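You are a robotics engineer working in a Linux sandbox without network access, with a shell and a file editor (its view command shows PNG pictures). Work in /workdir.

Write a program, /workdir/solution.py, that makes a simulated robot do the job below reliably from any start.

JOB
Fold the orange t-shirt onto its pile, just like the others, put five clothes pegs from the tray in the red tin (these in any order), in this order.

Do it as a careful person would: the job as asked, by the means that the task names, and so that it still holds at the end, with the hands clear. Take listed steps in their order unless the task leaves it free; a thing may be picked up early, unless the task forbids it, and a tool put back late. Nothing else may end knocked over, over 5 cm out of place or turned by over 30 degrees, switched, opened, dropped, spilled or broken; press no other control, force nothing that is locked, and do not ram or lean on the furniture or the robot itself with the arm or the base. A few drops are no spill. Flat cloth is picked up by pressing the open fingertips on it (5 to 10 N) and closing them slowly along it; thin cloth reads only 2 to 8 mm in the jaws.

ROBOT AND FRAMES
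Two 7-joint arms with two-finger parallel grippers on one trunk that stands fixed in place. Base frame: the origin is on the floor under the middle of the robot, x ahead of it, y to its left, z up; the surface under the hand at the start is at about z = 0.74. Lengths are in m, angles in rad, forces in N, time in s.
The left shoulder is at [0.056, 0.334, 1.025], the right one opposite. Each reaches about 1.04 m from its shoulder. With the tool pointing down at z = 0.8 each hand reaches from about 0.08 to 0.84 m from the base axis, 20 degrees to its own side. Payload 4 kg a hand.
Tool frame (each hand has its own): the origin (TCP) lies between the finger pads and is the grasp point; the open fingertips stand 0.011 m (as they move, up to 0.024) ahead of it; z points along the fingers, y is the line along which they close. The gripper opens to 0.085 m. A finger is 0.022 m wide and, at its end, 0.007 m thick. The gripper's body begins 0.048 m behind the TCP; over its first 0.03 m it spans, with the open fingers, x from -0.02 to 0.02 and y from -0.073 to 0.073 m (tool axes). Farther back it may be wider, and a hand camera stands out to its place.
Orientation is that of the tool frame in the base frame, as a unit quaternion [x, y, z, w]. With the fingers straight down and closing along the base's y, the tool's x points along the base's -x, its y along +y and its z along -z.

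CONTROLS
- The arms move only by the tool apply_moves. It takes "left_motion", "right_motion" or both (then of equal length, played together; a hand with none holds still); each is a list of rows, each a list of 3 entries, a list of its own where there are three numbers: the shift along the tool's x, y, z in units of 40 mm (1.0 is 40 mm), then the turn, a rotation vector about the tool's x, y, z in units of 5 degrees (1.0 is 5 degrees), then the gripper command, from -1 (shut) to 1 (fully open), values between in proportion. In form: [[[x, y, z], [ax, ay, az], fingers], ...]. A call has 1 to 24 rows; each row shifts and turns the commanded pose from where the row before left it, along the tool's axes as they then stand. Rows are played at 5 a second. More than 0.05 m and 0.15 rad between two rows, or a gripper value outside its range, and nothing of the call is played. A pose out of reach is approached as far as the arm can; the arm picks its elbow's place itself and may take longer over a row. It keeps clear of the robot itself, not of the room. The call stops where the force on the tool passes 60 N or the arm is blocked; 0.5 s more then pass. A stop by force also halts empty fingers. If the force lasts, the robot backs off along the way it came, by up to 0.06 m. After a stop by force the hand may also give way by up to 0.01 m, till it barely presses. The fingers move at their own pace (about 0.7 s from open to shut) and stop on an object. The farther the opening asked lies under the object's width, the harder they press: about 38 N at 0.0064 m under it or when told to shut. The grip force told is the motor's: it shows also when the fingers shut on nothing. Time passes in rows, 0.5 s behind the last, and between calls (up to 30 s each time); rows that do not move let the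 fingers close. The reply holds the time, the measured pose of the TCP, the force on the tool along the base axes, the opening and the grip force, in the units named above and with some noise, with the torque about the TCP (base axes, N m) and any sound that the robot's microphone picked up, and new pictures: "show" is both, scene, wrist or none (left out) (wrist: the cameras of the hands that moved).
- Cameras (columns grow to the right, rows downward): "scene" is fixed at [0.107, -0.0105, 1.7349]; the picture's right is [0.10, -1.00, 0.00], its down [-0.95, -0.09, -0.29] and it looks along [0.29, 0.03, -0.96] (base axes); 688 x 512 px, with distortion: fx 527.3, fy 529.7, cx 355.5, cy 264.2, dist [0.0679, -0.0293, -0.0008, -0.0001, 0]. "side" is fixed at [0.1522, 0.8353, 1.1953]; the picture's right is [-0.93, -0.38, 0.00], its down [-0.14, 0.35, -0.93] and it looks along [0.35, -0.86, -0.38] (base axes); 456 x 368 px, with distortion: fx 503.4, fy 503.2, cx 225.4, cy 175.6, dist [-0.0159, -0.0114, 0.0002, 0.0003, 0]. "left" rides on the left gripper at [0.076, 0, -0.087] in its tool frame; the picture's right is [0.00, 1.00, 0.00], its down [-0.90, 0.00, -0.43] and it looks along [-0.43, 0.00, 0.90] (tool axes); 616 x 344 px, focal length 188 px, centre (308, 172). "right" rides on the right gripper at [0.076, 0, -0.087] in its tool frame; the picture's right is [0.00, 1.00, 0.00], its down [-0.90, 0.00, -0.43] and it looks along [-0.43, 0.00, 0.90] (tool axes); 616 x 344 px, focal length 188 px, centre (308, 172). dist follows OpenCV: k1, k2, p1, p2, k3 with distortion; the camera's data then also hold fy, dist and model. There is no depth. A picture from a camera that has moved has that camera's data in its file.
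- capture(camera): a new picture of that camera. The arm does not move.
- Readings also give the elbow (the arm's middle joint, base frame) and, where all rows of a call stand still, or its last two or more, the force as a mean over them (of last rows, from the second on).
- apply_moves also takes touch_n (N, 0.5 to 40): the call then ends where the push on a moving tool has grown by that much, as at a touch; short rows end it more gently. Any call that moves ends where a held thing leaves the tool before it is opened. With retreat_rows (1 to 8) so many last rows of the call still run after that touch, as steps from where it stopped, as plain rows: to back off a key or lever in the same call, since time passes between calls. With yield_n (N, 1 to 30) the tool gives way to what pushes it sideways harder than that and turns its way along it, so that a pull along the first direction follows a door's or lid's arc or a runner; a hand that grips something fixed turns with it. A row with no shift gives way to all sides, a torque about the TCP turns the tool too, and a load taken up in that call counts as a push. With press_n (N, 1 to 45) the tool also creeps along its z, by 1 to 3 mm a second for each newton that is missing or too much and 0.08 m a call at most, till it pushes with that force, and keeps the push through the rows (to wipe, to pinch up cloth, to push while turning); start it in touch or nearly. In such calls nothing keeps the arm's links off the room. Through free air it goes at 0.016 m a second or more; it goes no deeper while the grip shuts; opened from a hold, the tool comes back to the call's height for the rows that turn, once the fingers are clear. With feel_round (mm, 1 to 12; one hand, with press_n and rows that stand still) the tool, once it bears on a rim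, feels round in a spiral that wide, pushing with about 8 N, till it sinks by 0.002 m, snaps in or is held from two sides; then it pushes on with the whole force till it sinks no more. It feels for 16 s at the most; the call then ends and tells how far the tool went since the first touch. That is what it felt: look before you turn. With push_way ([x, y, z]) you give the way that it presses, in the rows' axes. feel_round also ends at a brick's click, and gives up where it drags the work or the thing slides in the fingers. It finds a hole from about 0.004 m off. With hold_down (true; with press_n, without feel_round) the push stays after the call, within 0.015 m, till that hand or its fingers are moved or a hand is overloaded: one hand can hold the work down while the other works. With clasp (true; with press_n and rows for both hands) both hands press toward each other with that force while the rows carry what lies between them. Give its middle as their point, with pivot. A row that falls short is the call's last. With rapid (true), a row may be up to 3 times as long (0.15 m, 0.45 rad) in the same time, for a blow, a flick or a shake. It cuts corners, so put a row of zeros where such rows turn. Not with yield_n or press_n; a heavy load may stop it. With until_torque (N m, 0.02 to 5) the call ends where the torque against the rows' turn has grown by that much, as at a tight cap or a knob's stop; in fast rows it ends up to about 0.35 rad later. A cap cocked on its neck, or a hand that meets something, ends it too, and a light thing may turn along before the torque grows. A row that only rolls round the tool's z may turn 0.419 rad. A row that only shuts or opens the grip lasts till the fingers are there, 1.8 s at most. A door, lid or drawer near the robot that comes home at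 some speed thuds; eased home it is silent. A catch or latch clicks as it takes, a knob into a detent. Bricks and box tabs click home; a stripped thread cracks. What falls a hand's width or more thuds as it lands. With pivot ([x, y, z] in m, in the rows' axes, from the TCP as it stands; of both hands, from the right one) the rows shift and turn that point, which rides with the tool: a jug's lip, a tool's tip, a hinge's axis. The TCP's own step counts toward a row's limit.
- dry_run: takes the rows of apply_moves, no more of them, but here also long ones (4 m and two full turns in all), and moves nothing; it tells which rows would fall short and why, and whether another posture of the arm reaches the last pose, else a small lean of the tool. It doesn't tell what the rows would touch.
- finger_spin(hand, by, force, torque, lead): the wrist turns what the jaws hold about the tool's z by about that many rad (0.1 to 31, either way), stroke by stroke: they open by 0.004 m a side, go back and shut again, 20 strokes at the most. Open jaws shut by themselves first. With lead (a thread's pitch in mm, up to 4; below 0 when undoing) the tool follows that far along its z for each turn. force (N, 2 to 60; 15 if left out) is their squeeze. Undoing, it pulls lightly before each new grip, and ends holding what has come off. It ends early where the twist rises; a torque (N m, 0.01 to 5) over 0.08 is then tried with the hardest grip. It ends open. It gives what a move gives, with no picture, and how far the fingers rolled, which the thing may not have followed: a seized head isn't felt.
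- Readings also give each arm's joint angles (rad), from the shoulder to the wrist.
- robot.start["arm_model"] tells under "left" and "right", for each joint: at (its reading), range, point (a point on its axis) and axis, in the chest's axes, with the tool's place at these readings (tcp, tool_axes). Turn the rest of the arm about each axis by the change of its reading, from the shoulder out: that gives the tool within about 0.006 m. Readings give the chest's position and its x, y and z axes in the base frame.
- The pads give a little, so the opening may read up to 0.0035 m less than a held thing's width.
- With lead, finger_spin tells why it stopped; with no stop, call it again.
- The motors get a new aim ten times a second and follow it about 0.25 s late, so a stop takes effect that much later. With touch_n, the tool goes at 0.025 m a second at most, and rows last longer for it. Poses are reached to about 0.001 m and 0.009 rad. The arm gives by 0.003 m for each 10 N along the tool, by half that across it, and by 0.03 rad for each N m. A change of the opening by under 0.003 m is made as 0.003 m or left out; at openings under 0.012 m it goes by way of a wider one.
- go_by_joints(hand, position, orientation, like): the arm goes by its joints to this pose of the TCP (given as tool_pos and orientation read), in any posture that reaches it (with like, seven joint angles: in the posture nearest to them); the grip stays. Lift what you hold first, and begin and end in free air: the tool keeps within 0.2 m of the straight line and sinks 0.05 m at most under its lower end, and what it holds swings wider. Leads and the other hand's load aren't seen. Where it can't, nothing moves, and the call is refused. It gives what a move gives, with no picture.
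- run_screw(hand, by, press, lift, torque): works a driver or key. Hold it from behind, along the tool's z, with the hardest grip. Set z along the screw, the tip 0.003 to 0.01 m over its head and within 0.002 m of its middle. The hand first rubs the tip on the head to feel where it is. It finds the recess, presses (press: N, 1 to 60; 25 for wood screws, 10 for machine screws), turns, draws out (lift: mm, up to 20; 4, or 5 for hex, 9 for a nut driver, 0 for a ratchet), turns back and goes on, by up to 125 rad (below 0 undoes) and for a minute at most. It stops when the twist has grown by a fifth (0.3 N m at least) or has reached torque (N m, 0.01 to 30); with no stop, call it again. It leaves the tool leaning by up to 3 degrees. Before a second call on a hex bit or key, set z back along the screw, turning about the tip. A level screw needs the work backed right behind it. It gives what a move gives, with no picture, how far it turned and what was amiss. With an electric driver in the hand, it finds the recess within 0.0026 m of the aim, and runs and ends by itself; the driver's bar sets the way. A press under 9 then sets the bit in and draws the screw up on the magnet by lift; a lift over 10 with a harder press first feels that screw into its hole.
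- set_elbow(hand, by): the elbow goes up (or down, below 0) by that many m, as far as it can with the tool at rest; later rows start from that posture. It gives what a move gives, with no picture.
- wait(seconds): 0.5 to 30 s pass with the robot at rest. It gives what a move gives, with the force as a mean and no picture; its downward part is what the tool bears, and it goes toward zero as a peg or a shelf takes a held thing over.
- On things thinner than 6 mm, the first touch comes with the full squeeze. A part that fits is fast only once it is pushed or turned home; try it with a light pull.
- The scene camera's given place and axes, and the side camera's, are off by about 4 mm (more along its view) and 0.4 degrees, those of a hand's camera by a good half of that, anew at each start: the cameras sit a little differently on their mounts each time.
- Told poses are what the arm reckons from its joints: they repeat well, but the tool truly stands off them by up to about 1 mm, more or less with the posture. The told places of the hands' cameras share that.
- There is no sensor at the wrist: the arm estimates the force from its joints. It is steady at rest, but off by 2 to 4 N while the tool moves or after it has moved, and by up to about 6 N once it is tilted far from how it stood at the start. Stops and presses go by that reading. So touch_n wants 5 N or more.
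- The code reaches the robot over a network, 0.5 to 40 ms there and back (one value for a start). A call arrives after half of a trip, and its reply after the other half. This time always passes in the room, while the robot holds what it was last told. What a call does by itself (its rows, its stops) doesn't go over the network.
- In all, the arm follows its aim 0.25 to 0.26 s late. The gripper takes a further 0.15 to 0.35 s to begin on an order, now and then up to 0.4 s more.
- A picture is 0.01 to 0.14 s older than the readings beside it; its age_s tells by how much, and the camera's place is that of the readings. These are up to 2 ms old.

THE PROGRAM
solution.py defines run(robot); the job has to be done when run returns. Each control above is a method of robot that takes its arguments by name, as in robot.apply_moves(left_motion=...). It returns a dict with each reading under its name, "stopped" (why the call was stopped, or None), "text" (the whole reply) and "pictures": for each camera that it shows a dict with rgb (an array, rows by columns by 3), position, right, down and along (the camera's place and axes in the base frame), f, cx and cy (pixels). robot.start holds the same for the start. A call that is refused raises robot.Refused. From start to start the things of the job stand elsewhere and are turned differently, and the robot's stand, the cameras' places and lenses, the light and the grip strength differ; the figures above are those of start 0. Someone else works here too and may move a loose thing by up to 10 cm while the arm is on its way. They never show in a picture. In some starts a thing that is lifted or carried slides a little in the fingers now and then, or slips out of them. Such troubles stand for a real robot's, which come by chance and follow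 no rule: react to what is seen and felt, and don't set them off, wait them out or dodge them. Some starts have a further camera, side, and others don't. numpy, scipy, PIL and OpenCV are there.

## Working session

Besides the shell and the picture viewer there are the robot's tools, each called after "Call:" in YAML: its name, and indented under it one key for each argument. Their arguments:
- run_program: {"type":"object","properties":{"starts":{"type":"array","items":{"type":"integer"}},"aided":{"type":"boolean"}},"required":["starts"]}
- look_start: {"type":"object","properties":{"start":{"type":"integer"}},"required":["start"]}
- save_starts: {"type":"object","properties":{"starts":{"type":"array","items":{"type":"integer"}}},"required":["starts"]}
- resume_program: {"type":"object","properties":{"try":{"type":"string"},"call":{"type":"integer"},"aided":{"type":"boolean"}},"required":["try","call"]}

Start 0 reads:
t: 0.0
left_tool_pos: [0.5255, 0.3552, 0.9904]
left_orientation: [0.0, 1.0, 0.0, 0.0]
left_ft_force: [0.0, 0.0, 0.0]
left_torque: [0.0, 0.0, 0.0]
left_width: 0.0852
left_gripper_force: 0.1
left_joint angles: [-0.709, 0.702, -1.187, 1.48, 0.653, 1.4, 2.635]
left_elbow: [0.2568, 0.511, 1.35]
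right_tool_pos: [0.5328, -0.1062, 1.0004]
right_orientation: [0.0, 1.0, 0.0, 0.0]
right_ft_force: [0.0, 0.0, 0.0]
right_torque: [0.0, 0.0, 0.0]
right_width: 0.0852
right_gripper_force: 0.1
right_joint angles: [0.113, 0.618, -0.606, 1.251, 0.344, 1.372, 2.443]
right_elbow: [0.3002, -0.309, 1.3698]
chest position: [0.0, 0.0002, 1.0248]
chest axes: [[1.0, 0.0, 0.0], [0.0, 1.0, 0.0], [0.0, 0.0, 1.0]]
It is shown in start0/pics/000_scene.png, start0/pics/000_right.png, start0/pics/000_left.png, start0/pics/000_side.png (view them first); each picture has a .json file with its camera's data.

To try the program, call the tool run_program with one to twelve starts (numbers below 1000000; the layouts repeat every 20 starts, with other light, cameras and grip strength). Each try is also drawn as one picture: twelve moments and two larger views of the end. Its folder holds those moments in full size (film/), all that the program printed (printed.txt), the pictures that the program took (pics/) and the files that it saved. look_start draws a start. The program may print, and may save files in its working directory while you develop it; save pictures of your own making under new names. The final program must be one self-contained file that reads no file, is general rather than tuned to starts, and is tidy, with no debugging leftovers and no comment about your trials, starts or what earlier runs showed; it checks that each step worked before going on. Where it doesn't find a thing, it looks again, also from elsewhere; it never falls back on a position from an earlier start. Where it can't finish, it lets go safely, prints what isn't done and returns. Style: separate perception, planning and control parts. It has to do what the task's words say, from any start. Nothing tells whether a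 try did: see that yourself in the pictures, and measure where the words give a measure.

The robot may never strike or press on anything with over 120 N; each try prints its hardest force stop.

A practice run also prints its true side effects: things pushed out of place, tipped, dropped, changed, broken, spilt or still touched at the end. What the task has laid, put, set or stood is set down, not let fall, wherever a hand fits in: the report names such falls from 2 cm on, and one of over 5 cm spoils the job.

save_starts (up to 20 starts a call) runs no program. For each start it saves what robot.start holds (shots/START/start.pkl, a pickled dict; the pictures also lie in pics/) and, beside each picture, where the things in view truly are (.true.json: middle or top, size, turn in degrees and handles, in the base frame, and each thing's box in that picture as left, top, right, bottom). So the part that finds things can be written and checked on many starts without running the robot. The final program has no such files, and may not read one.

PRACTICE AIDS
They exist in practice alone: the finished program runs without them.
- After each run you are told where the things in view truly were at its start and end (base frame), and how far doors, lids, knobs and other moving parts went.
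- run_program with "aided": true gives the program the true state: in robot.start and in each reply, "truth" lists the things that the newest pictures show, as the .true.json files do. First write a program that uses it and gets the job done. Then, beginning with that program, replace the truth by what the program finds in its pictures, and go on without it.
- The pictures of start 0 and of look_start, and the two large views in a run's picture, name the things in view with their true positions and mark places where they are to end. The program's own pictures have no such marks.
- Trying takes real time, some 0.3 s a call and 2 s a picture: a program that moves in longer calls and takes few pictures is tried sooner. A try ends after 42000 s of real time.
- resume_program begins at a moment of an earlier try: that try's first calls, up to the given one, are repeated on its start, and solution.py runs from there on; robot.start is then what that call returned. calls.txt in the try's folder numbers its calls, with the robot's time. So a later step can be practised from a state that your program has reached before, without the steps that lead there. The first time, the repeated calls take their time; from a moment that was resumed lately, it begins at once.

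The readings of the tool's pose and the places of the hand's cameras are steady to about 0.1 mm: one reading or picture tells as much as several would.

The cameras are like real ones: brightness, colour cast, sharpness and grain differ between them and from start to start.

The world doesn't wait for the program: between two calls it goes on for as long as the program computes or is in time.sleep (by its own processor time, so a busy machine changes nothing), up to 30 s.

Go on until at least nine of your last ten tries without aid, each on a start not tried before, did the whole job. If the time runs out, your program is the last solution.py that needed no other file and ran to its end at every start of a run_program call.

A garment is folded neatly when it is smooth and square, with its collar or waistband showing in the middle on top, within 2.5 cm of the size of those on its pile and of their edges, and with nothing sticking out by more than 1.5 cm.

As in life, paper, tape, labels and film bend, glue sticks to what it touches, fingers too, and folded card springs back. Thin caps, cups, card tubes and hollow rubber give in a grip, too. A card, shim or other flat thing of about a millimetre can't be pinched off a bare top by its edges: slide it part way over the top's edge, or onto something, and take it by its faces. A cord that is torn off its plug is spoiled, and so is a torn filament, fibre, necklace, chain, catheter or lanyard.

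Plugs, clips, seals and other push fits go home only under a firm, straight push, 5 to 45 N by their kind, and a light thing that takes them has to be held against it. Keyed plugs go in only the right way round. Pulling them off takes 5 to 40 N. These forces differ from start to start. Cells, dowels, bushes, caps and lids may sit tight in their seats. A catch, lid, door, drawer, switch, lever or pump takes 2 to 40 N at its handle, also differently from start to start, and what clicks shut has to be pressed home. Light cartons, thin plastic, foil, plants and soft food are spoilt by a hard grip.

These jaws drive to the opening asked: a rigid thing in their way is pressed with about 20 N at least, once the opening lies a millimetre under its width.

```bash
cd /workdir; ls -laR . | head -50; cat start0/pics/*.json; nproc; free -g; python3 -V; pip list 2>/dev/null
```

```text
.:
total 16
drwxr-xr-x  4 agent agent 4096 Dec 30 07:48 .
drwxr-xr-x 22 root  root  4096 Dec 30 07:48 ..
drwxr-xr-x  2 agent agent 4096 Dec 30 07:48 pics
drwxr-xr-x  3 agent agent 4096 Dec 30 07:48 start0

./pics:
total 8
drwxr-xr-x 2 agent agent 4096 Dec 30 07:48 .
drwxr-xr-x 4 agent agent 4096 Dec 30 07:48 ..

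./start0:
total 12
drwxr-xr-x 3 agent agent 4096 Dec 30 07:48 .
drwxr-xr-x 4 agent agent 4096 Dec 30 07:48 ..
drwxr-xr-x 2 agent agent 4096 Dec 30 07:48 pics

./start0/pics:
total 1384
drwxr-xr-x 2 agent agent   4096 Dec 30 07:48 .
drwxr-xr-x 3 agent agent   4096 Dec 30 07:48 ..
-rw-r--r-- 1 agent agent    197 Jan  1  1970 000_left.json
-rw-r--r-- 1 agent agent 297335 Jan  1  1970 000_left.png
-rw-r--r-- 1 agent agent    198 Jan  1  1970 000_right.json
-rw-r--r-- 1 agent agent 352098 Jan  1  1970 000_right.png
-rw-r--r-- 1 agent agent    275 Jan  1  1970 000_scene.json
-rw-r--r-- 1 agent agent 494016 Jan  1  1970 000_scene.png
-rw-r--r-- 1 agent agent    276 Jan  1  1970 000_side.json
-rw-r--r-- 1 agent agent 243184 Jan  1  1970 000_side.png
{"position": [0.4495, 0.3554, 1.0779], "right": [0.0019, 1.0, -0.0023], "down": [0.9025, -0.0007, 0.4306], "along": [0.4306, -0.0029, -0.9025], "f": 187.5, "cx": 308.0, "cy": 172.0, "age_s": 0.116}{"position": [0.4568, -0.1066, 1.0879], "right": [0.0015, 1.0, -0.0018], "down": [0.9024, -0.0006, 0.4308], "along": [0.4309, -0.0022, -0.9024], "f": 187.5, "cx": 308.0, "cy": 172.0, "age_s": 0.115}{"position": [0.107, -0.0105, 1.7349], "right": [0.0961, -0.9954, 0.0], "down": [-0.952, -0.0919, -0.292], "along": [0.2906, 0.0281, -0.9564], "f": 527.3, "cx": 355.5, "cy": 264.2, "fy": 529.7, "dist": [0.0679, -0.0293, -0.0008, -0.0001, 0], "model": "radial", "age_s": 0.12}{"position": [0.1522, 0.8353, 1.1953], "right": [-0.926, -0.3776, 0.0], "down": [-0.1423, 0.3491, -0.9262], "along": [0.3497, -0.8577, -0.377], "f": 503.4, "cx": 225.4, "cy": 175.6, "fy": 503.2, "dist": [-0.0159, -0.0114, 0.0002, 0.0003, 0], "model": "radial", "age_s": 0.121}2
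               total        used        free      shared  buff/cache   available
Mem:               3           0           3           0           0           3
Swap:              0           0           0
Python 3.13.15
```

View /workdir/start0/pics/000_scene.png

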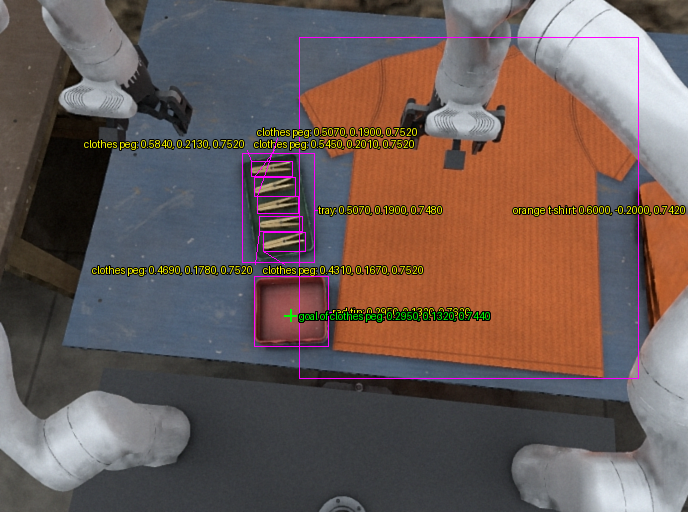

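View /workdir/start0/pics/000_right.png

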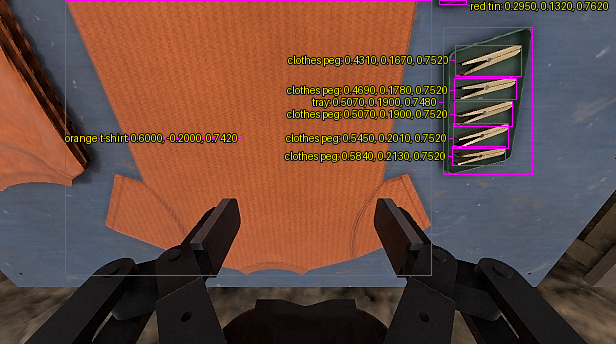

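View /workdir/start0/pics/000_left.png

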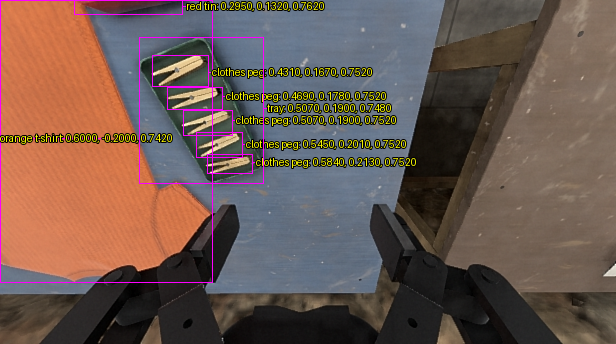

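View /workdir/start0/pics/000_side.png

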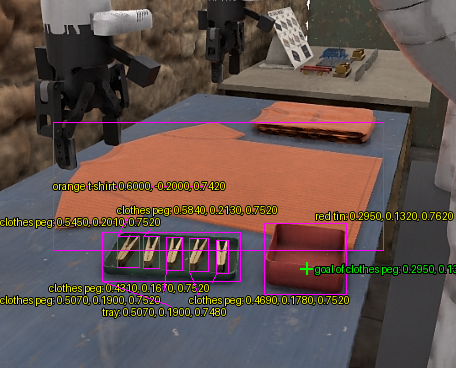

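Call:
save_starts:
  starts: [0,1,2,3,4,5,6,7,8,9,10,11,12,13,14,15,16,17,18,19]

```text
shots/0: start.pkl, pics/000_scene.true.json, pics/000_right.true.json, pics/000_left.true.json, pics/000_side.true.json
shots/1: start.pkl, pics/000_scene.true.json, pics/000_right.true.json, pics/000_left.true.json, pics/000_side.true.json
shots/2: start.pkl, pics/000_scene.true.json, pics/000_right.true.json, pics/000_left.true.json, pics/000_side.true.json
shots/3: start.pkl, pics/000_scene.true.json, pics/000_right.true.json, pics/000_left.true.json, pics/000_side.true.json
shots/4: start.pkl, pics/000_scene.true.json, pics/000_right.true.json, pics/000_left.true.json, pics/000_side.true.json
shots/5: start.pkl, pics/000_scene.true.json, pics/000_right.true.json, pics/000_left.true.json, pics/000_side.true.json
shots/6: start.pkl, pics/000_scene.true.json, pics/000_right.true.json, pics/000_left.true.json, pics/000_side.true.json
shots/7: start.pkl, pics/000_scene.true.json, pics/000_right.true.json, pics/000_left.true.json, pics/000_side.true.json
shots/8: start.pkl, pics/000_scene.true.json, pics/000_right.true.json, pics/000_left.true.json, pics/000_side.true.json
shots/9: start.pkl, pics/000_scene.true.json, pics/000_right.true.json, pics/000_left.true.json, pics/000_side.true.json
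shots/10: start.pkl, pics/000_scene.true.json, pics/000_right.true.json, pics/000_left.true.json, pics/000_side.true.json
shots/11: start.pkl, pics/000_scene.true.json, pics/000_right.true.json, pics/000_left.true.json, pics/000_side.true.json
shots/12: start.pkl, pics/000_scene.true.json, pics/000_right.true.json, pics/000_left.true.json, pics/000_side.true.json
shots/13: start.pkl, pics/000_scene.true.json, pics/000_right.true.json, pics/000_left.true.json, pics/000_side.true.json
shots/14: start.pkl, pics/000_scene.true.json, pics/000_right.true.json, pics/000_left.true.json, pics/000_side.true.json
shots/15: start.pkl, pics/000_scene.true.json, pics/000_right.true.json, pics/000_left.true.json, pics/000_side.true.json
shots/16: start.pkl, pics/000_scene.true.json, pics/000_right.true.json, pics/000_left.true.json, pics/000_side.true.json
shots/17: start.pkl, pics/000_scene.true.json, pics/000_right.true.json, pics/000_left.true.json, pics/000_side.true.json
shots/18: start.pkl, pics/000_scene.true.json, pics/000_right.true.json, pics/000_left.true.json, pics/000_side.true.json
shots/19: start.pkl, pics/000_scene.true.json, pics/000_right.true.json, pics/000_left.true.json, pics/000_side.true.json
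```

```bash
cd /workdir; ls shots/0 shots/0/pics; cat shots/0/pics/000_scene.true.json; echo; python3 -c "
import pickle
d=pickle.load(open('shots/0/start.pkl','rb'))
for k,v in d.items():
    if k!='pictures': print(k,v)
for k,v in d['pictures'].items(): print(k,{a:b for a,b in v.items() if a!='rgb'})
"
python3 -c "
import numpy, scipy, cv2, PIL; print(numpy.__version__, scipy.__version__, cv2.__version__, PIL.__version__)
try:
    import mujoco; print('mujoco')
except Exception as e: print(e)
try:
    import matplotlib; print('mpl')
except Exception as e: print(e)
"
python3 -c "
import cv2,numpy as np
for name,nc in (('scene',3),('side',4)):
  for part in range(2):
    ims=[cv2.imread(f'shots/{i}/pics/000_{name}.png') for i in range(part*10,part*10+10)]
    ims=[cv2.putText(cv2.resize(im,(688,512)) if name=='scene' else cv2.resize(im,(456,368)),str(part*10+i),(10,30),0,1,(0,255,255),2) for i,im in enumerate(ims)]
    while len(ims)%nc: ims.append(ims[0]*0)
    cv2.imwrite(f'/tmp/{name}{part}.jpg',np.vstack([np.hstack(ims[i:i+nc]) for i in range(0,len(ims),nc)]))
"
```

```text
shots/0:
pics
start.pkl

shots/0/pics:
000_left.json
000_left.png
000_left.true.json
000_right.json
000_right.png
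000_right.true.json
000_scene.json
000_scene.png
000_scene.true.json
000_side.json
000_side.png
000_side.true.json
{"time_s": 0.0, "things": [{"name": "orange t-shirt", "centre": [0.6, -0.2, 0.742], "corners": [[0.773, -0.572, 0.742], [0.773, 0.172, 0.742], [0.233, 0.049, 0.742], [0.233, -0.449, 0.742]], "top_z": 0.747, "own_corners": [[0.233, -0.449, 0.742], [0.233, 0.049, 0.742], [0.782, 0.162, 0.741], [0.783, -0.562, 0.741]], "lies_open": 1.0, "neck": [0.913, -0.2, 0.742], "box": [299, 37, 638, 378]}, {"name": "clothes peg", "centre": [0.431, 0.167, 0.752], "size": [0.08, 0.018, 0.016], "yaw": -70.0, "tilt": 0, "foot_top_z": [0.744, 0.76], "box": [263, 232, 305, 251]}, {"name": "peg tin", "top": [0.295, 0.132, 0.744], "size": [0.124, 0.114], "yaw": -82.0}, {"name": "clothes peg", "centre": [0.545, 0.201, 0.752], "size": [0.08, 0.018, 0.016], "yaw": -68.0, "tilt": 0, "foot_top_z": [0.744, 0.76], "box": [254, 177, 295, 196]}, {"name": "clothes peg", "centre": [0.584, 0.213, 0.752], "size": [0.08, 0.018, 0.016], "yaw": -76.0, "tilt": 0, "foot_top_z": [0.744, 0.76], "box": [251, 161, 292, 176]}, {"name": "clothes peg", "centre": [0.469, 0.178, 0.752], "size": [0.08, 0.018, 0.016], "yaw": -77.0, "tilt": 0, "foot_top_z": [0.744, 0.76], "box": [259, 216, 302, 231]}, {"name": "clothes peg", "centre": [0.507, 0.19, 0.752], "size": [0.08, 0.018, 0.016], "yaw": -71.0, "tilt": 0, "foot_top_z": [0.744, 0.76], "box": [257, 196, 298, 213]}, {"name": "tray", "centre": [0.507, 0.19, 0.748], "size": [0.115, 0.215, 0.016], "yaw": -73.0, "tilt": 0, "foot_top_z": [0.74, 0.756], "box": [242, 153, 314, 262]}, {"name": "red tin", "centre": [0.295, 0.132, 0.762], "size": [0.13, 0.12, 0.045], "yaw": -82.0, "tilt": 0, "foot_top_z": [0.74, 0.785], "box": [254, 276, 328, 346]}]}
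stopped None
text t: 0.0
left_tool_pos: [0.5255, 0.3552, 0.9904]
left_orientation: [0.0, 1.0, 0.0, 0.0]
left_ft_force: [0.0, 0.0, 0.0]
left_torque: [0.0, 0.0, 0.0]
left_width: 0.0852
left_gripper_force: 0.1
left_joint angles: [-0.709, 0.702, -1.187, 1.48, 0.653, 1.4, 2.635]
left_elbow: [0.2568, 0.511, 1.35]
right_tool_pos: [0.5328, -0.1062, 1.0004]
right_orientation: [0.0, 1.0, 0.0, 0.0]
right_ft_force: [0.0, 0.0, 0.0]
right_torque: [0.0, 0.0, 0.0]
right_width: 0.0852
right_gripper_force: 0.1
right_joint angles: [0.113, 0.618, -0.606, 1.251, 0.344, 1.372, 2.443]
right_elbow: [0.3002, -0.309, 1.3698]
chest position: [0.0, 0.0002, 1.0248]
chest axes: [[1.0, 0.0, 0.0], [0.0, 1.0, 0.0], [0.0, 0.0, 1.0]]
t 0.0
left_tool_pos [0.5255, 0.3552, 0.9904]
left_orientation [0.0, 1.0, 0.0, 0.0]
left_ft_force [0.0, 0.0, 0.0]
left_torque [0.0, 0.0, 0.0]
left_width 0.0852
left_gripper_force 0.1
left_joint angles [-0.709, 0.702, -1.187, 1.48, 0.653, 1.4, 2.635]
left_elbow [0.2568, 0.511, 1.35]
right_tool_pos [0.5328, -0.1062, 1.0004]
right_orientation [0.0, 1.0, 0.0, 0.0]
right_ft_force [0.0, 0.0, 0.0]
right_torque [0.0, 0.0, 0.0]
right_width 0.0852
right_gripper_force 0.1
right_joint angles [0.113, 0.618, -0.606, 1.251, 0.344, 1.372, 2.443]
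right_elbow [0.3002, -0.309, 1.3698]
chest position [0.0, 0.0002, 1.0248]
chest axes [[1.0, 0.0, 0.0], [0.0, 1.0, 0.0], [0.0, 0.0, 1.0]]
arm_model {'left': {'at': [-0.70791, 0.70232, -1.1877, 1.47934, 0.65328, 1.3994, 2.63527], 'range': [[-3.05433, 3.05433], [-2.19911, 2.19911], [-3.05433, 3.05433], [0.03491, 2.53073], [-3.05433, 3.05433], [-2.04204, 2.04204], [-3.05433, 3.05433]], 'point': [[0.06, 0.33, -0.1284], [0.0565, 0.3341, 0.0], [0.1556, 0.4273, 0.1606], [0.257, 0.5109, 0.325], [0.4346, 0.4064, 0.2932], [0.5258, 0.3556, 0.2751], [0.5256, 0.3554, 0.1077]], 'axis': [[0.0, 0.0, -1.0], [-0.6502, 0.7598, 0.0], [0.4908, 0.42, 0.7633], [0.2948, 0.7444, -0.5992], [0.8613, -0.4786, -0.1708], [0.4857, 0.8741, -0.0004], [-0.0004, -0.0003, -1.0]], 'slides': [False, False, False, False, False, False, False], 'tcp': [0.5256, 0.3553, -0.0344], 'tool_axes': [[-1.0, 0.0008, 0.0004], [0.0008, 1.0, -0.0003], [-0.0004, -0.0003, -1.0]]}, 'right': {'at': [0.11257, 0.61837, -0.60633, 1.25192, 0.34348, 1.372, 2.44398], 'range': [[-3.05433, 3.05433], [-2.19911, 2.19911], [-3.05433, 3.05433], [0.03491, 2.53073], [-3.05433, 3.05433], [-2.04204, 2.04204], [-3.05433, 3.05433]], 'point': [[0.06, -0.33, -0.1284], [0.0606, -0.3353, 0.0], [0.1825, -0.328, 0.1714], [0.3002, -0.3094, 0.3449], [0.4533, -0.1733, 0.306], [0.5328, -0.1065, 0.2851], [0.5327, -0.1063, 0.1176]], 'axis': [[0.0, 0.0, 1.0], [-0.1124, 0.9937, 0.0], [-0.5761, -0.0652, -0.8148], [-0.5537, 0.7644, 0.3304], [-0.7516, -0.6295, 0.197], [-0.6421, 0.7666, 0.0002], [-0.0002, -0.0004, 1.0]], 'slides': [False, False, False, False, False, False, False], 'tcp': [0.5328, -0.1062, -0.0244], 'tool_axes': [[-1.0, 0.0003, -0.0002], [0.0003, 1.0, 0.0004], [0.0002, 0.0004, -1.0]]}}
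scene {'position': array([ 0.107 , -0.0105,  1.7349]), 'right': array([ 0.0961, -0.9954,  0.    ]), 'down': array([-0.952 , -0.0919, -0.292 ]), 'along': array([ 0.2906,  0.0281, -0.9564]), 'f': 527.3, 'cx': 355.5, 'cy': 264.2, 'fy': 529.7, 'dist': array([ 0.0679, -0.0293, -0.0008, -0.0001,  0.    ]), 'model': 'radial', 'age_s': 0.12}
right {'position': array([ 0.4568, -0.1066,  1.0879]), 'right': array([ 0.0015,  1.    , -0.0018]), 'down': array([ 9.024e-01, -6.000e-04,  4.308e-01]), 'along': array([ 0.4309, -0.0022, -0.9024]), 'f': 187.5, 'cx': 308.0, 'cy': 172.0, 'age_s': 0.115}
left {'position': array([0.4495, 0.3554, 1.0779]), 'right': array([ 0.0019,  1.    , -0.0023]), 'down': array([ 9.025e-01, -7.000e-04,  4.306e-01]), 'along': array([ 0.4306, -0.0029, -0.9025]), 'f': 187.5, 'cx': 308.0, 'cy': 172.0, 'age_s': 0.116}
side {'position': array([0.1522, 0.8353, 1.1953]), 'right': array([-0.926 , -0.3776,  0.    ]), 'down': array([-0.1423,  0.3491, -0.9262]), 'along': array([ 0.3497, -0.8577, -0.377 ]), 'f': 503.4, 'cx': 225.4, 'cy': 175.6, 'fy': 503.2, 'dist': array([-0.0159, -0.0114,  0.0002,  0.0003,  0.    ]), 'model': 'radial', 'age_s': 0.121}
2.3.5 1.16.1 4.12.0 12.3.0
mujoco
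No module named 'matplotlib'
```

View /tmp/scene0.jpg

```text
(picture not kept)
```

View /tmp/scene1.jpg

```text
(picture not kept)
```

```bash
cd /workdir; python3 -c "
import json,glob,pickle
for i in range(20):
    th={}
    pegs=[]
    for f in glob.glob(f'shots/{i}/pics/*.true.json'):
        for t in json.load(open(f))['things']:
            t.pop('box',None)
            if t['name']=='clothes peg':
                if t not in pegs: pegs.append(t)
            else: th[t['name']]=t
    d=pickle.load(open(f'shots/{i}/start.pkl','rb'))
    print(i, d['left_tool_pos'],d['right_tool_pos'], d['scene']['position'] if 'scene' in d else d['pictures']['scene']['position'], list(d['pictures']), d['chest position'])
    for k,t in th.items():
        if 'shirt' in k: print('  ',k,t['own_corners'],t['neck'])
        elif k in('tray','red tin'): print('  ',k,t['centre'],t['yaw'],t['size'])
        elif k!='peg tin': print('  ',t)
"; python3 -c "import mujoco; print(mujoco.__version__)"; which gcc g++ cc clang; python3 -m pip list 2>/dev/null; ls $(python3 -c "import numpy,os;print(os.path.dirname(os.path.dirname(numpy.__file__)))")
```

```text
0 [0.5255, 0.3552, 0.9904] [0.5328, -0.1062, 1.0004] [ 0.107  -0.0105  1.7349] ['scene', 'right', 'left', 'side'] [0.0, 0.0002, 1.0248]
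   orange t-shirt [[0.233, -0.449, 0.742], [0.233, 0.049, 0.742], [0.782, 0.162, 0.741], [0.783, -0.562, 0.741]] [0.913, -0.2, 0.742]
   tray [0.507, 0.19, 0.748] -73.0 [0.115, 0.215, 0.016]
   red tin [0.295, 0.132, 0.762] -82.0 [0.13, 0.12, 0.045]
1 [0.4662, 0.2801, 1.0382] [0.5148, -0.1743, 1.0232] [0.453  0.0081 1.7429] ['scene', 'right', 'left', 'side'] [-0.0, 0.0, 1.0248]
   orange t-shirt [[0.283, -0.449, 0.742], [0.283, 0.049, 0.742], [0.832, 0.162, 0.741], [0.832, -0.562, 0.741]] [0.963, -0.2, 0.742]
   red tin [0.358, 0.191, 0.762] -63.0 [0.13, 0.12, 0.045]
   tray [0.585, 0.195, 0.748] -87.0 [0.115, 0.215, 0.016]
2 [0.4457, 0.3112, 1.067] [0.5352, -0.0947, 0.9941] [ 0.1462 -0.0145  1.6936] ['scene', 'right', 'left', 'side'] [-0.0002, 0.0, 1.025]
   orange t-shirt [[0.233, -0.449, 0.742], [0.233, 0.049, 0.742], [0.782, 0.162, 0.741], [0.783, -0.562, 0.741]] [0.913, -0.2, 0.742]
   red tin [0.357, 0.234, 0.762] -77.0 [0.13, 0.12, 0.045]
   tray [0.562, 0.202, 0.748] -90.0 [0.115, 0.215, 0.016]
3 [0.5051, 0.2008, 0.9826] [0.4417, -0.1288, 1.0682] [ 0.426  -0.1797  1.728 ] ['scene', 'right', 'left', 'side'] [-0.0001, 0.0, 1.0248]
   orange t-shirt [[0.283, -0.499, 0.742], [0.283, -0.001, 0.742], [0.832, 0.112, 0.741], [0.833, -0.612, 0.741]] [0.963, -0.25, 0.742]
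   tray [0.562, 0.125, 0.748] -98.0 [0.115, 0.215, 0.016]
   red tin [0.347, 0.129, 0.762] -86.0 [0.13, 0.12, 0.045]
4 [0.5006, 0.2128, 1.0428] [0.4449, -0.1152, 1.0498] [ 0.3922 -0.135   1.7473] ['scene', 'right', 'left', 'side'] [-0.0001, -0.0002, 1.0249]
   orange t-shirt [[0.283, -0.499, 0.742], [0.283, -0.001, 0.742], [0.832, 0.112, 0.741], [0.832, -0.612, 0.741]] [0.963, -0.25, 0.742]
   tray [0.543, 0.14, 0.748] -102.0 [0.115, 0.215, 0.016]
   red tin [0.336, 0.106, 0.762] -102.0 [0.13, 0.12, 0.045]
5 [0.4984, 0.2169, 0.994] [0.5011, -0.2111, 1.0481] [0.4121 0.0398 1.7368] ['scene', 'right', 'left', 'side'] [-0.0001, -0.0001, 1.0249]
   orange t-shirt [[0.233, -0.449, 0.742], [0.233, 0.049, 0.742], [0.782, 0.162, 0.741], [0.782, -0.562, 0.741]] [0.913, -0.2, 0.742]
   tray [0.498, 0.128, 0.748] -82.0 [0.115, 0.215, 0.016]
   red tin [0.29, 0.174, 0.762] -92.0 [0.13, 0.12, 0.045]
6 [0.502, 0.3758, 0.9787] [0.3745, -0.0429, 1.0632] [0.4248 0.0207 1.7398] ['scene', 'right', 'left', 'side'] [0.0001, -0.0002, 1.0248]
   orange t-shirt [[0.333, -0.349, 0.742], [0.333, 0.149, 0.742], [0.882, 0.262, 0.741], [0.883, -0.462, 0.741]] [1.013, -0.1, 0.742]
   red tin [0.387, 0.238, 0.762] -99.0 [0.13, 0.12, 0.045]
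   tray [0.596, 0.221, 0.748] -93.0 [0.115, 0.215, 0.016]
7 [0.488, 0.2391, 1.0292] [0.5163, -0.1681, 1.0112] [ 0.6058 -0.1235  1.6947] ['scene', 'right', 'left', 'side'] [0.0001, -0.0001, 1.0247]
   orange t-shirt [[0.283, -0.449, 0.742], [0.283, 0.049, 0.742], [0.832, 0.162, 0.741], [0.832, -0.562, 0.741]] [0.963, -0.2, 0.742]
   tray [0.549, 0.174, 0.748] -96.0 [0.115, 0.215, 0.016]
   red tin [0.341, 0.159, 0.762] -105.0 [0.13, 0.12, 0.045]
8 [0.4958, 0.5146, 0.9833] [0.3762, -0.0016, 0.9831] [0.6334 0.3362 1.6885] ['scene', 'right', 'left', 'side'] [0.0001, 0.0002, 1.0248]
   orange t-shirt [[0.233, -0.349, 0.742], [0.233, 0.149, 0.742], [0.782, 0.262, 0.741], [0.782, -0.462, 0.741]] [0.913, -0.1, 0.742]
   tray [0.531, 0.295, 0.748] -79.0 [0.115, 0.215, 0.016]
   red tin [0.291, 0.273, 0.762] -106.0 [0.13, 0.12, 0.045]
9 [0.4889, 0.237, 1.0297] [0.5188, -0.1611, 1.0254] [0.0724 0.1708 1.6919] ['scene', 'right', 'left', 'side'] [-0.0001, -0.0001, 1.0248]
   orange t-shirt [[0.233, -0.449, 0.742], [0.233, 0.049, 0.742], [0.782, 0.162, 0.741], [0.782, -0.562, 0.741]] [0.913, -0.2, 0.742]
   tray [0.492, 0.156, 0.748] -99.0 [0.115, 0.215, 0.016]
   red tin [0.292, 0.192, 0.762] -96.0 [0.13, 0.12, 0.045]
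10 [0.4275, 0.3366, 1.0801] [0.5316, -0.1125, 1.0097] [ 0.0081 -0.2481  1.9885] ['scene', 'right', 'left', 'side'] [-0.0001, -0.0001, 1.0248]
   orange t-shirt [[0.233, -0.399, 0.742], [0.233, 0.099, 0.742], [0.782, 0.212, 0.741], [0.783, -0.512, 0.741]] [0.913, -0.15, 0.742]
   tray [0.523, 0.226, 0.748] -94.0 [0.115, 0.215, 0.016]
   red tin [0.306, 0.19, 0.762] -97.0 [0.13, 0.12, 0.045]
11 [0.4759, 0.2641, 1.0027] [0.4502, -0.0939, 1.0619] [0.3459 0.2024 1.7187] ['scene', 'right', 'left', 'side'] [0.0001, -0.0, 1.0249]
   orange t-shirt [[0.233, -0.449, 0.742], [0.233, 0.049, 0.742], [0.782, 0.162, 0.741], [0.782, -0.562, 0.741]] [0.913, -0.2, 0.742]
   tray [0.498, 0.184, 0.748] -94.0 [0.115, 0.215, 0.016]
   red tin [0.294, 0.151, 0.762] -74.0 [0.13, 0.12, 0.045]
12 [0.5252, 0.3424, 1.0121] [0.5315, -0.1154, 0.9892] [ 0.4768 -0.1683  1.7107] ['scene', 'right', 'left', 'side'] [-0.0, -0.0001, 1.0249]
   orange t-shirt [[0.233, -0.449, 0.742], [0.233, 0.049, 0.742], [0.782, 0.162, 0.741], [0.782, -0.562, 0.741]] [0.913, -0.2, 0.742]
   tray [0.518, 0.201, 0.748] -87.0 [0.115, 0.215, 0.016]
   red tin [0.325, 0.166, 0.762] -86.0 [0.13, 0.12, 0.045]
13 [0.514, 0.3593, 0.9919] [0.4519, -0.0866, 1.0641] [0.6461 0.1456 1.7024] ['scene', 'right', 'left', 'side'] [0.0, -0.0001, 1.0247]
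   orange t-shirt [[0.233, -0.449, 0.742], [0.233, 0.049, 0.742], [0.782, 0.162, 0.741], [0.783, -0.562, 0.741]] [0.913, -0.2, 0.742]
   tray [0.508, 0.159, 0.748] -98.0 [0.115, 0.215, 0.016]
   red tin [0.302, 0.129, 0.762] -93.0 [0.13, 0.12, 0.045]
14 [0.4913, 0.2325, 1.0159] [0.4257, -0.1733, 1.061] [0.1473 0.0694 1.6823] ['scene', 'right', 'left', 'side'] [-0.0001, -0.0003, 1.0248]
   orange t-shirt [[0.333, -0.449, 0.742], [0.333, 0.049, 0.742], [0.882, 0.162, 0.741], [0.883, -0.562, 0.741]] [1.013, -0.2, 0.742]
   red tin [0.399, 0.134, 0.762] -91.0 [0.13, 0.12, 0.045]
   tray [0.609, 0.161, 0.748] -92.0 [0.115, 0.215, 0.016]
15 [0.4997, 0.3683, 1.0075] [0.4489, -0.0995, 1.0299] [ 0.5749 -0.15    1.6732] ['scene', 'right', 'left', 'side'] [-0.0001, -0.0, 1.0247]
   orange t-shirt [[0.233, -0.399, 0.742], [0.233, 0.099, 0.742], [0.782, 0.212, 0.741], [0.782, -0.512, 0.741]] [0.913, -0.15, 0.742]
   tray [0.522, 0.236, 0.748] -90.0 [0.115, 0.215, 0.016]
   red tin [0.303, 0.204, 0.762] -114.0 [0.13, 0.12, 0.045]
16 [0.4975, 0.2189, 1.0256] [0.5287, -0.1257, 0.9931] [ 0.283  -0.2055  2.0854] ['scene', 'right', 'left', 'side'] [-0.0001, 0.0002, 1.0247]
   orange t-shirt [[0.283, -0.499, 0.742], [0.283, -0.001, 0.742], [0.832, 0.112, 0.741], [0.832, -0.612, 0.741]] [0.963, -0.25, 0.742]
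   tray [0.573, 0.153, 0.748] -81.0 [0.115, 0.215, 0.016]
   red tin [0.337, 0.098, 0.762] -93.0 [0.13, 0.12, 0.045]
17 [0.4812, 0.2521, 1.0451] [0.5096, -0.1881, 1.0018] [ 0.5512 -0.0066  1.7287] ['scene', 'right', 'left', 'side'] [-0.0002, 0.0, 1.0249]
   orange t-shirt [[0.233, -0.499, 0.742], [0.233, -0.001, 0.742], [0.782, 0.112, 0.741], [0.783, -0.612, 0.741]] [0.913, -0.25, 0.742]
   tray [0.503, 0.13, 0.748] -105.0 [0.115, 0.215, 0.016]
   red tin [0.292, 0.107, 0.762] -81.0 [0.13, 0.12, 0.045]
18 [0.4979, 0.2933, 0.9872] [0.5348, -0.0932, 1.0002] [0.5999 0.1366 1.7503] ['scene', 'right', 'left', 'side'] [-0.0001, -0.0, 1.0248]
   orange t-shirt [[0.333, -0.399, 0.742], [0.333, 0.099, 0.742], [0.882, 0.212, 0.741], [0.883, -0.512, 0.741]] [1.013, -0.15, 0.742]
   red tin [0.424, 0.183, 0.762] -92.0 [0.13, 0.12, 0.045]
   tray [0.665, 0.257, 0.748] -90.0 [0.115, 0.215, 0.016]
19 [0.4614, 0.2874, 1.0746] [0.4483, -0.1013, 1.0816] [ 0.7557 -0.0229  1.6709] ['scene', 'right', 'left', 'side'] [0.0001, -0.0002, 1.0248]
   orange t-shirt [[0.333, -0.449, 0.742], [0.333, 0.049, 0.742], [0.882, 0.162, 0.741], [0.882, -0.562, 0.741]] [1.013, -0.2, 0.742]
   red tin [0.426, 0.162, 0.762] -92.0 [0.13, 0.12, 0.045]
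   tray [0.629, 0.187, 0.748] -98.0 [0.115, 0.215, 0.016]
3.10.0
OpenGL
PIL
__pycache__
absl
absl_py-2.2.2.dist-info
etils
etils-1.12.0.dist-info
fsspec
fsspec-2024.12.0.dist-info
glfw
glfw-2.10.0.dist-info
importlib_resources
importlib_resources-6.4.4.dist-info
mujoco
mujoco-3.10.0.dist-info
mujoco.libs
numpy
numpy-2.3.5.dist-info
numpy.libs
pillow-12.3.0.dist-info
pillow.libs
pyopengl-3.1.10.dist-info
scipy
scipy-1.16.1.dist-info
scipy.libs
typing_extensions-4.15.0.dist-info
typing_extensions.py
zipp
zipp-3.21.0.dist-infowhich: no gcc in (/usr/local/sbin:/usr/local/bin:/usr/sbin:/usr/bin:/sbin:/bin)
which: no g++ in (/usr/local/sbin:/usr/local/bin:/usr/sbin:/usr/bin:/sbin:/bin)
which: no cc in (/usr/local/sbin:/usr/local/bin:/usr/sbin:/usr/bin:/sbin:/bin)
which: no clang in (/usr/local/sbin:/usr/local/bin:/usr/sbin:/usr/bin:/sbin:/bin)
```

Call:
look_start:
  start: 8

```text
t: 0.0
left_tool_pos: [0.4958, 0.5146, 0.9833]
left_orientation: [-0.001, 1.0, 0.0, 0.0]
left_ft_force: [0.0, 0.0, 0.0]
left_torque: [0.0, 0.0, 0.0]
left_width: 0.0853
left_gripper_force: 0.1
left_joint angles: [0.044, 0.496, 0.7, 1.513, -0.326, 1.253, -2.445]
left_elbow: [0.2639, 0.3279, 1.393]
right_tool_pos: [0.3762, -0.0016, 0.9831]
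right_orientation: [0.0, 1.0, 0.0, 0.0]
right_ft_force: [0.0, 0.0, 0.0]
right_torque: [0.0, 0.0, 0.0]
right_width: 0.0853
right_gripper_force: 0.2
right_joint angles: [0.773, 0.405, -0.042, 1.555, 0.017, 1.182, 2.323]
right_elbow: [0.1821, -0.2189, 1.412]
chest position: [0.0001, 0.0002, 1.0248]
chest axes: [[1.0, -0.0002, 0.0], [0.0002, 1.0, 0.0], [0.0, 0.0, 1.0]]
pictures: runs/002_start8/pics/000_scene.png, runs/002_start8/pics/000_right.png, runs/002_start8/pics/000_left.png, runs/002_start8/pics/000_side.png
```

View /workdir/runs/002_start8/pics/000_scene.png

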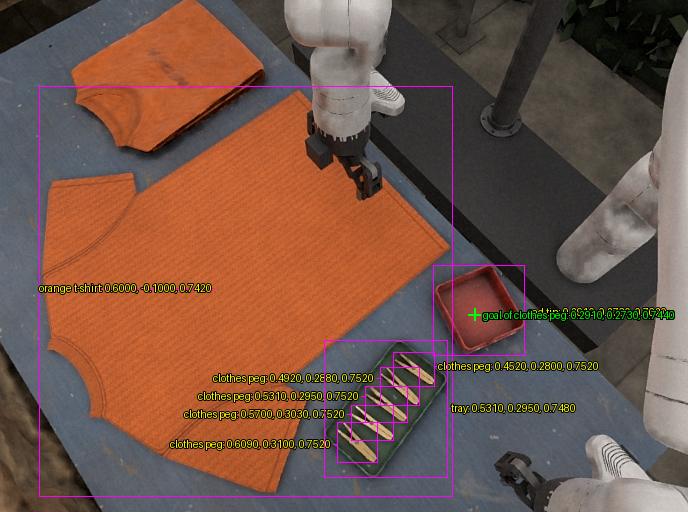

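```bash
cd /workdir; mkdir -p dev; cat > dev/ortho.py <<'E'
import numpy as np, cv2
def project(cam,P):
    d=P-np.asarray(cam['position'])
    z=d@np.asarray(cam['along']); x=d@np.asarray(cam['right'])/z; y=d@np.asarray(cam['down'])/z
    if cam.get('dist') is not None:
        k1,k2,p1,p2,k3=cam['dist']; r=x*x+y*y; g=1+k1*r+k2*r*r+k3*r**3
        x,y=x*g+2*p1*x*y+p2*(r+2*x*x), y*g+p1*(r+2*y*y)+2*p2*x*y
        z=np.where(r>1.2,-1,z)
    u=cam['f']*x+cam['cx']; v=cam.get('fy',cam['f'])*y+cam['cy']
    return np.where(z>0,u,-99),np.where(z>0,v,-99)
def ortho(cam,z,x0,x1,y0,y1,res=0.001,grid=0.05):
    xs=np.arange(x1,x0,-res); ys=np.arange(y1,y0,-res)
    X,Y=np.meshgrid(xs,ys,indexing='ij')
    u,v=project(cam,np.stack([X,Y,X*0+z],-1))
    im=cv2.remap(np.ascontiguousarray(cam['rgb'][...,::-1]),(u-.5).astype('f4'),(v-.5).astype('f4'),cv2.INTER_CUBIC)
    if grid:
      for x in np.arange(np.ceil(x0/grid)*grid,x1,grid):
        for y in np.arange(np.ceil(y0/grid)*grid,y1,grid):
            cv2.circle(im,(int(round((y1-y)/res)),int(round((x1-x)/res))),1,(255,255,255),-1)
        cv2.putText(im,'%.2f'%x,(0,int((x1-x)/res)+4),0,.35,(0,255,255))
      for y in np.arange(np.ceil(y0/grid)*grid,y1,grid*2):
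        cv2.putText(im,'%.2f'%y,(int((y1-y)/res)-16,10),0,.35,(0,255,255))
    return im
E
python3 -c "
import sys; sys.path.insert(0,'dev')
from ortho import *
import pickle
d=pickle.load(open('shots/8/start.pkl','rb'))
cv2.imwrite('/tmp/a.png',ortho(d['pictures']['scene'],.742,.15,1.1,-.9,.5))
d=pickle.load(open('shots/13/start.pkl','rb'))
cv2.imwrite('/tmp/b.png',ortho(d['pictures']['scene'],.775,.2,.75,-.9,-.4,0.0007))
"
```

```text
(no output)
```

View /tmp/a.png

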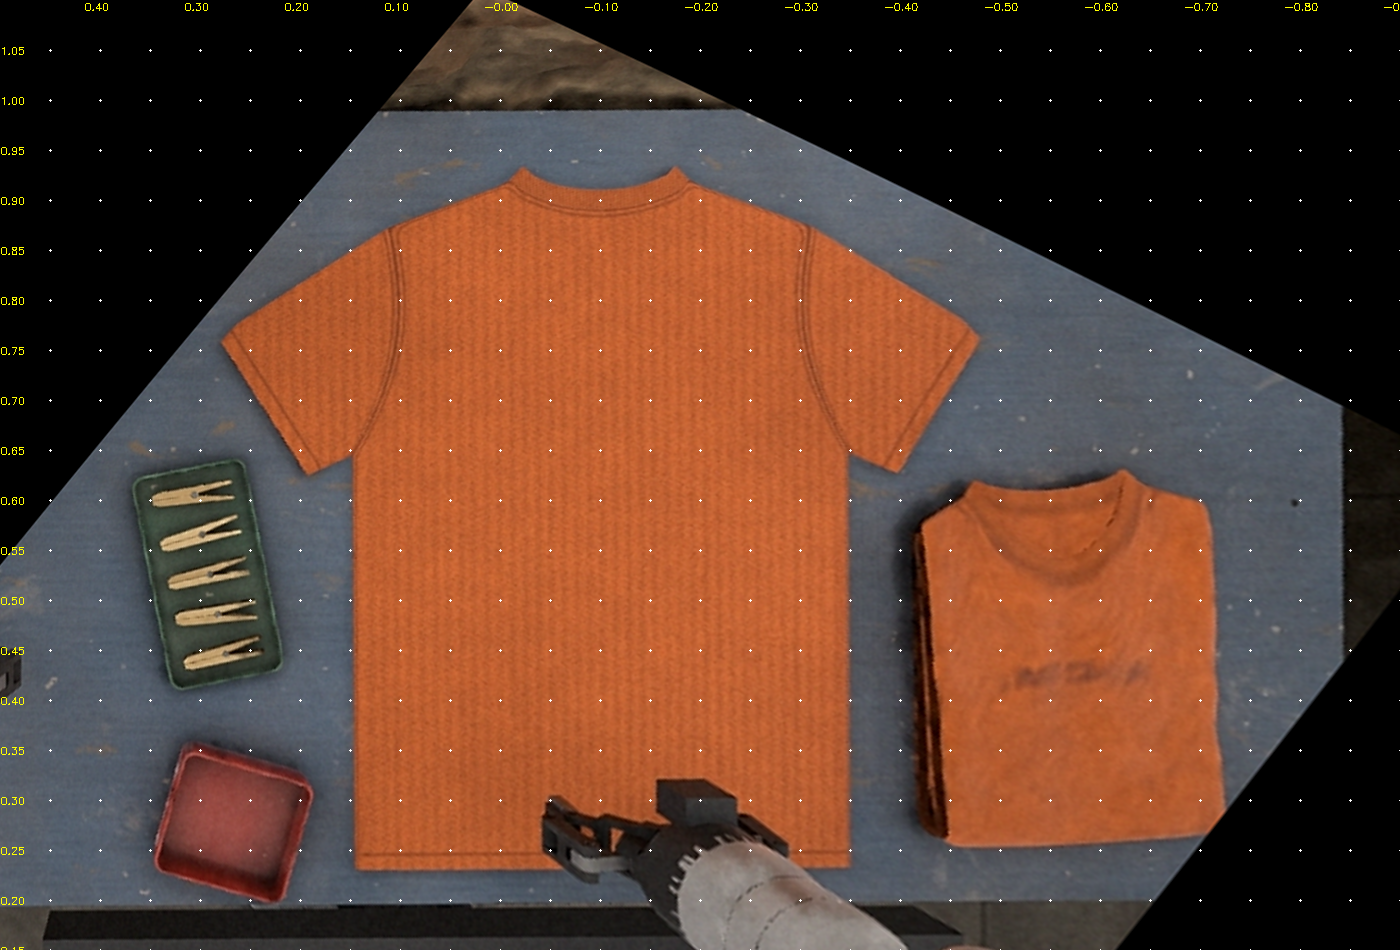

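View /tmp/b.png

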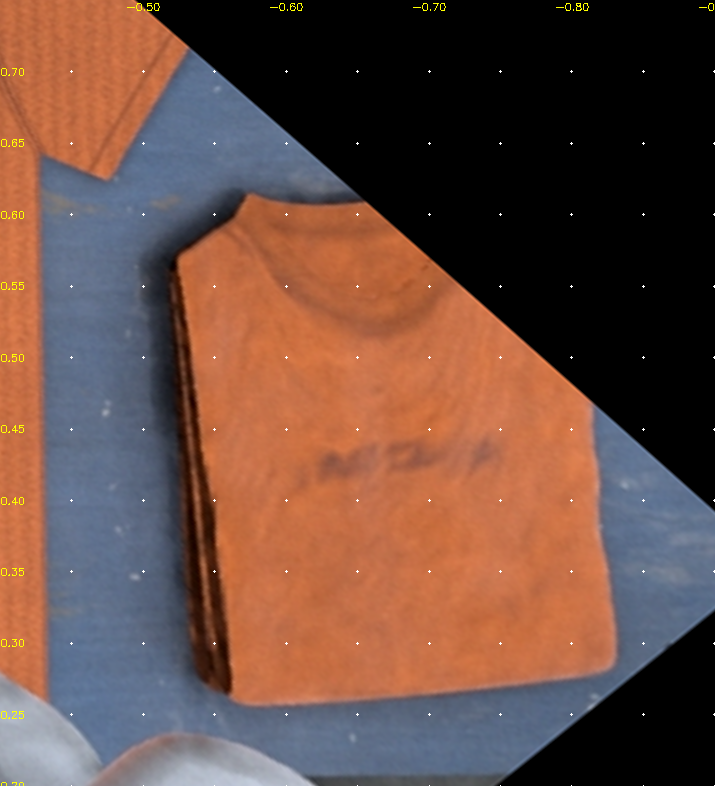

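```bash
cd /workdir; cat > dev/lib.py <<'E'
import time, pickle
import numpy as np, cv2
from scipy.spatial.transform import Rotation as Rot

DOWN = np.array([[-1., 0, 0], [0, 1, 0], [0, 0, -1]])
def ori(yaw=0., tilt=0., toward=0.):
    """tool down, turned by yaw (deg) about z, then leaning so that the fingers point toward azimuth `toward`"""
    a = np.radians(toward)
    lean = Rot.from_rotvec(np.radians(tilt) * np.array([np.sin(a), -np.cos(a), 0])).as_matrix()
    return lean @ Rot.from_euler('z', yaw, degrees=True).as_matrix() @ DOWN
def gcmd(w): return float(np.clip(w / 0.0425 - 1, -1, 1))

class Bot:
    def __init__(s, robot):
        s.r = robot; s.last = robot.start; s.n = 0; s.t0 = time.time()
        s.grip = {h: gcmd(s.last[h + '_width']) if s.last[h + '_gripper_force'] < 5 else -1. for h in ('left', 'right')}
    def pos(s, h): return np.array(s.last[h + '_tool_pos'])
    def rot(s, h): return Rot.from_quat(s.last[h + '_orientation']).as_matrix()
    def log(s, tag, hands=('left', 'right')):
        r = s.last
        print('%s t=%.1f real=%.0f stop=%s' % (tag, r['t'], time.time() - s.t0, r.get('stopped')), *[
            '| %s p=%s F=%s w=%.4f g=%.0f' % (h[0], r[h + '_tool_pos'], r[h + '_ft_force'], r[h + '_width'], r[h + '_gripper_force']) for h in hands], flush=True)
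    def rows(s, h, path):
        p, R = s.pos(h), s.rot(h); out = []
        for q, Q, g in path:
            out.append([(R.T @ (q - p) / .04).tolist(), (Rot.from_matrix(R.T @ Q).as_rotvec() / np.radians(5)).tolist(), float(g)])
            p, R = q, Q
        return out
    def play(s, paths, tag='', **kw):
        n = len(next(iter(paths.values())))
        k = -(-n // 24); per = -(-n // k)
        for i in range(0, n, per):
            a = {h + '_motion': s.rows(h, p[i:i + per]) for h, p in paths.items()}
            s.last = s.r.apply_moves(**a, **kw)
            for h, p in paths.items(): s.grip[h] = p[i:i + per][-1][2]
            s.log(tag, list(paths))
            if s.last['stopped']: break
        return s.last
    def through(s, ways, speed=.2, spin=.65, tag='', **kw):
        """ways: {hand: [(pos, R or None, grip or None), ...]}, same count for both"""
        cur = {h: (s.pos(h), s.rot(h), s.grip[h]) for h in ways}
        paths = {h: [] for h in ways}
        for i in range(len(next(iter(ways.values())))):
            nxt = {}; n = 1
            for h in ways:
                w = tuple(ways[h][i]) + (None, None)
                p = cur[h][0] if w[0] is None else np.array(w[0], float)
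                R = cur[h][1] if w[1] is None else w[1]
                g = cur[h][2] if w[2] is None else w[2]
                nxt[h] = (p, R, g)
                n = max(n, np.linalg.norm(p - cur[h][0]) / (speed * .2), Rot.from_matrix(cur[h][1].T @ R).magnitude() / (spin * .2))
            n = int(np.ceil(n - 1e-6))
            for h in ways:
                rv = Rot.from_matrix(cur[h][1].T @ nxt[h][1]).as_rotvec()
                for k in range(1, n + 1):
                    f = k / n
                    paths[h].append((cur[h][0] * (1 - f) + f * nxt[h][0], cur[h][1] @ Rot.from_rotvec(rv * f).as_matrix(), nxt[h][2]))
            cur = nxt
        return s.play(paths, tag, **kw)
    def go(s, h, p, R=None, g=None, **kw): return s.through({h: [(p, R, g)]}, **kw)
    def snap(s, name, cams=('scene',)):
        out = {}
        for c in cams:
            r = s.r.capture(camera=c)
            out[c] = r['pictures'][c]
            if 'truth' in r:
                for t in r['truth']:
                    if 'shirt' in t['name'] and c == cams[0]: print('   truth', t)
        pickle.dump(out, open('snap_%02d_%s.pkl' % (s.n, name), 'wb')); s.n += 1
        return out
E
cat > dev/e1.py <<'E'
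def run(robot):
    b = Bot(robot)
    b.go('right', [.5, -.56, 1.05], ori(), 1, tag='look')
    print(b.last['text'])
    b.snap('pile', ('right', 'scene'))
    b.go('right', [.43, -.56, .83], ori(), 1, tag='above')
    b.go('right', [.43, -.56, .75], ori(), 1, tag='touch', touch_n=6)
    print(b.last['text'])
    b.go('right', [.43, -.56, .85], ori(), 1, tag='up')
    b.through({'right': [([.27, -.30, .85],), ([.27, -.30, .775], None, gcmd(.06))]}, tag='over hem')
    b.go('right', [.27, -.30, .74], tag='touch', touch_n=6)
    p, R = b.pos('right'), b.rot('right')
    b.play({'right': [(p, R, g) for g in np.linspace(gcmd(.06), -1, 10)] + [(p, R, -1)] * 3}, tag='pinch', press_n=7)
    print(b.last['text'])
    b.snap('pinch', ('right', 'scene', 'side'))
    b.go('right', [.29, -.25, .88], tag='lift', speed=.12)
    b.snap('lift', ('right', 'scene', 'side'))
E
cat dev/lib.py dev/e1.py > solution.py
```

```text
(no output)
```

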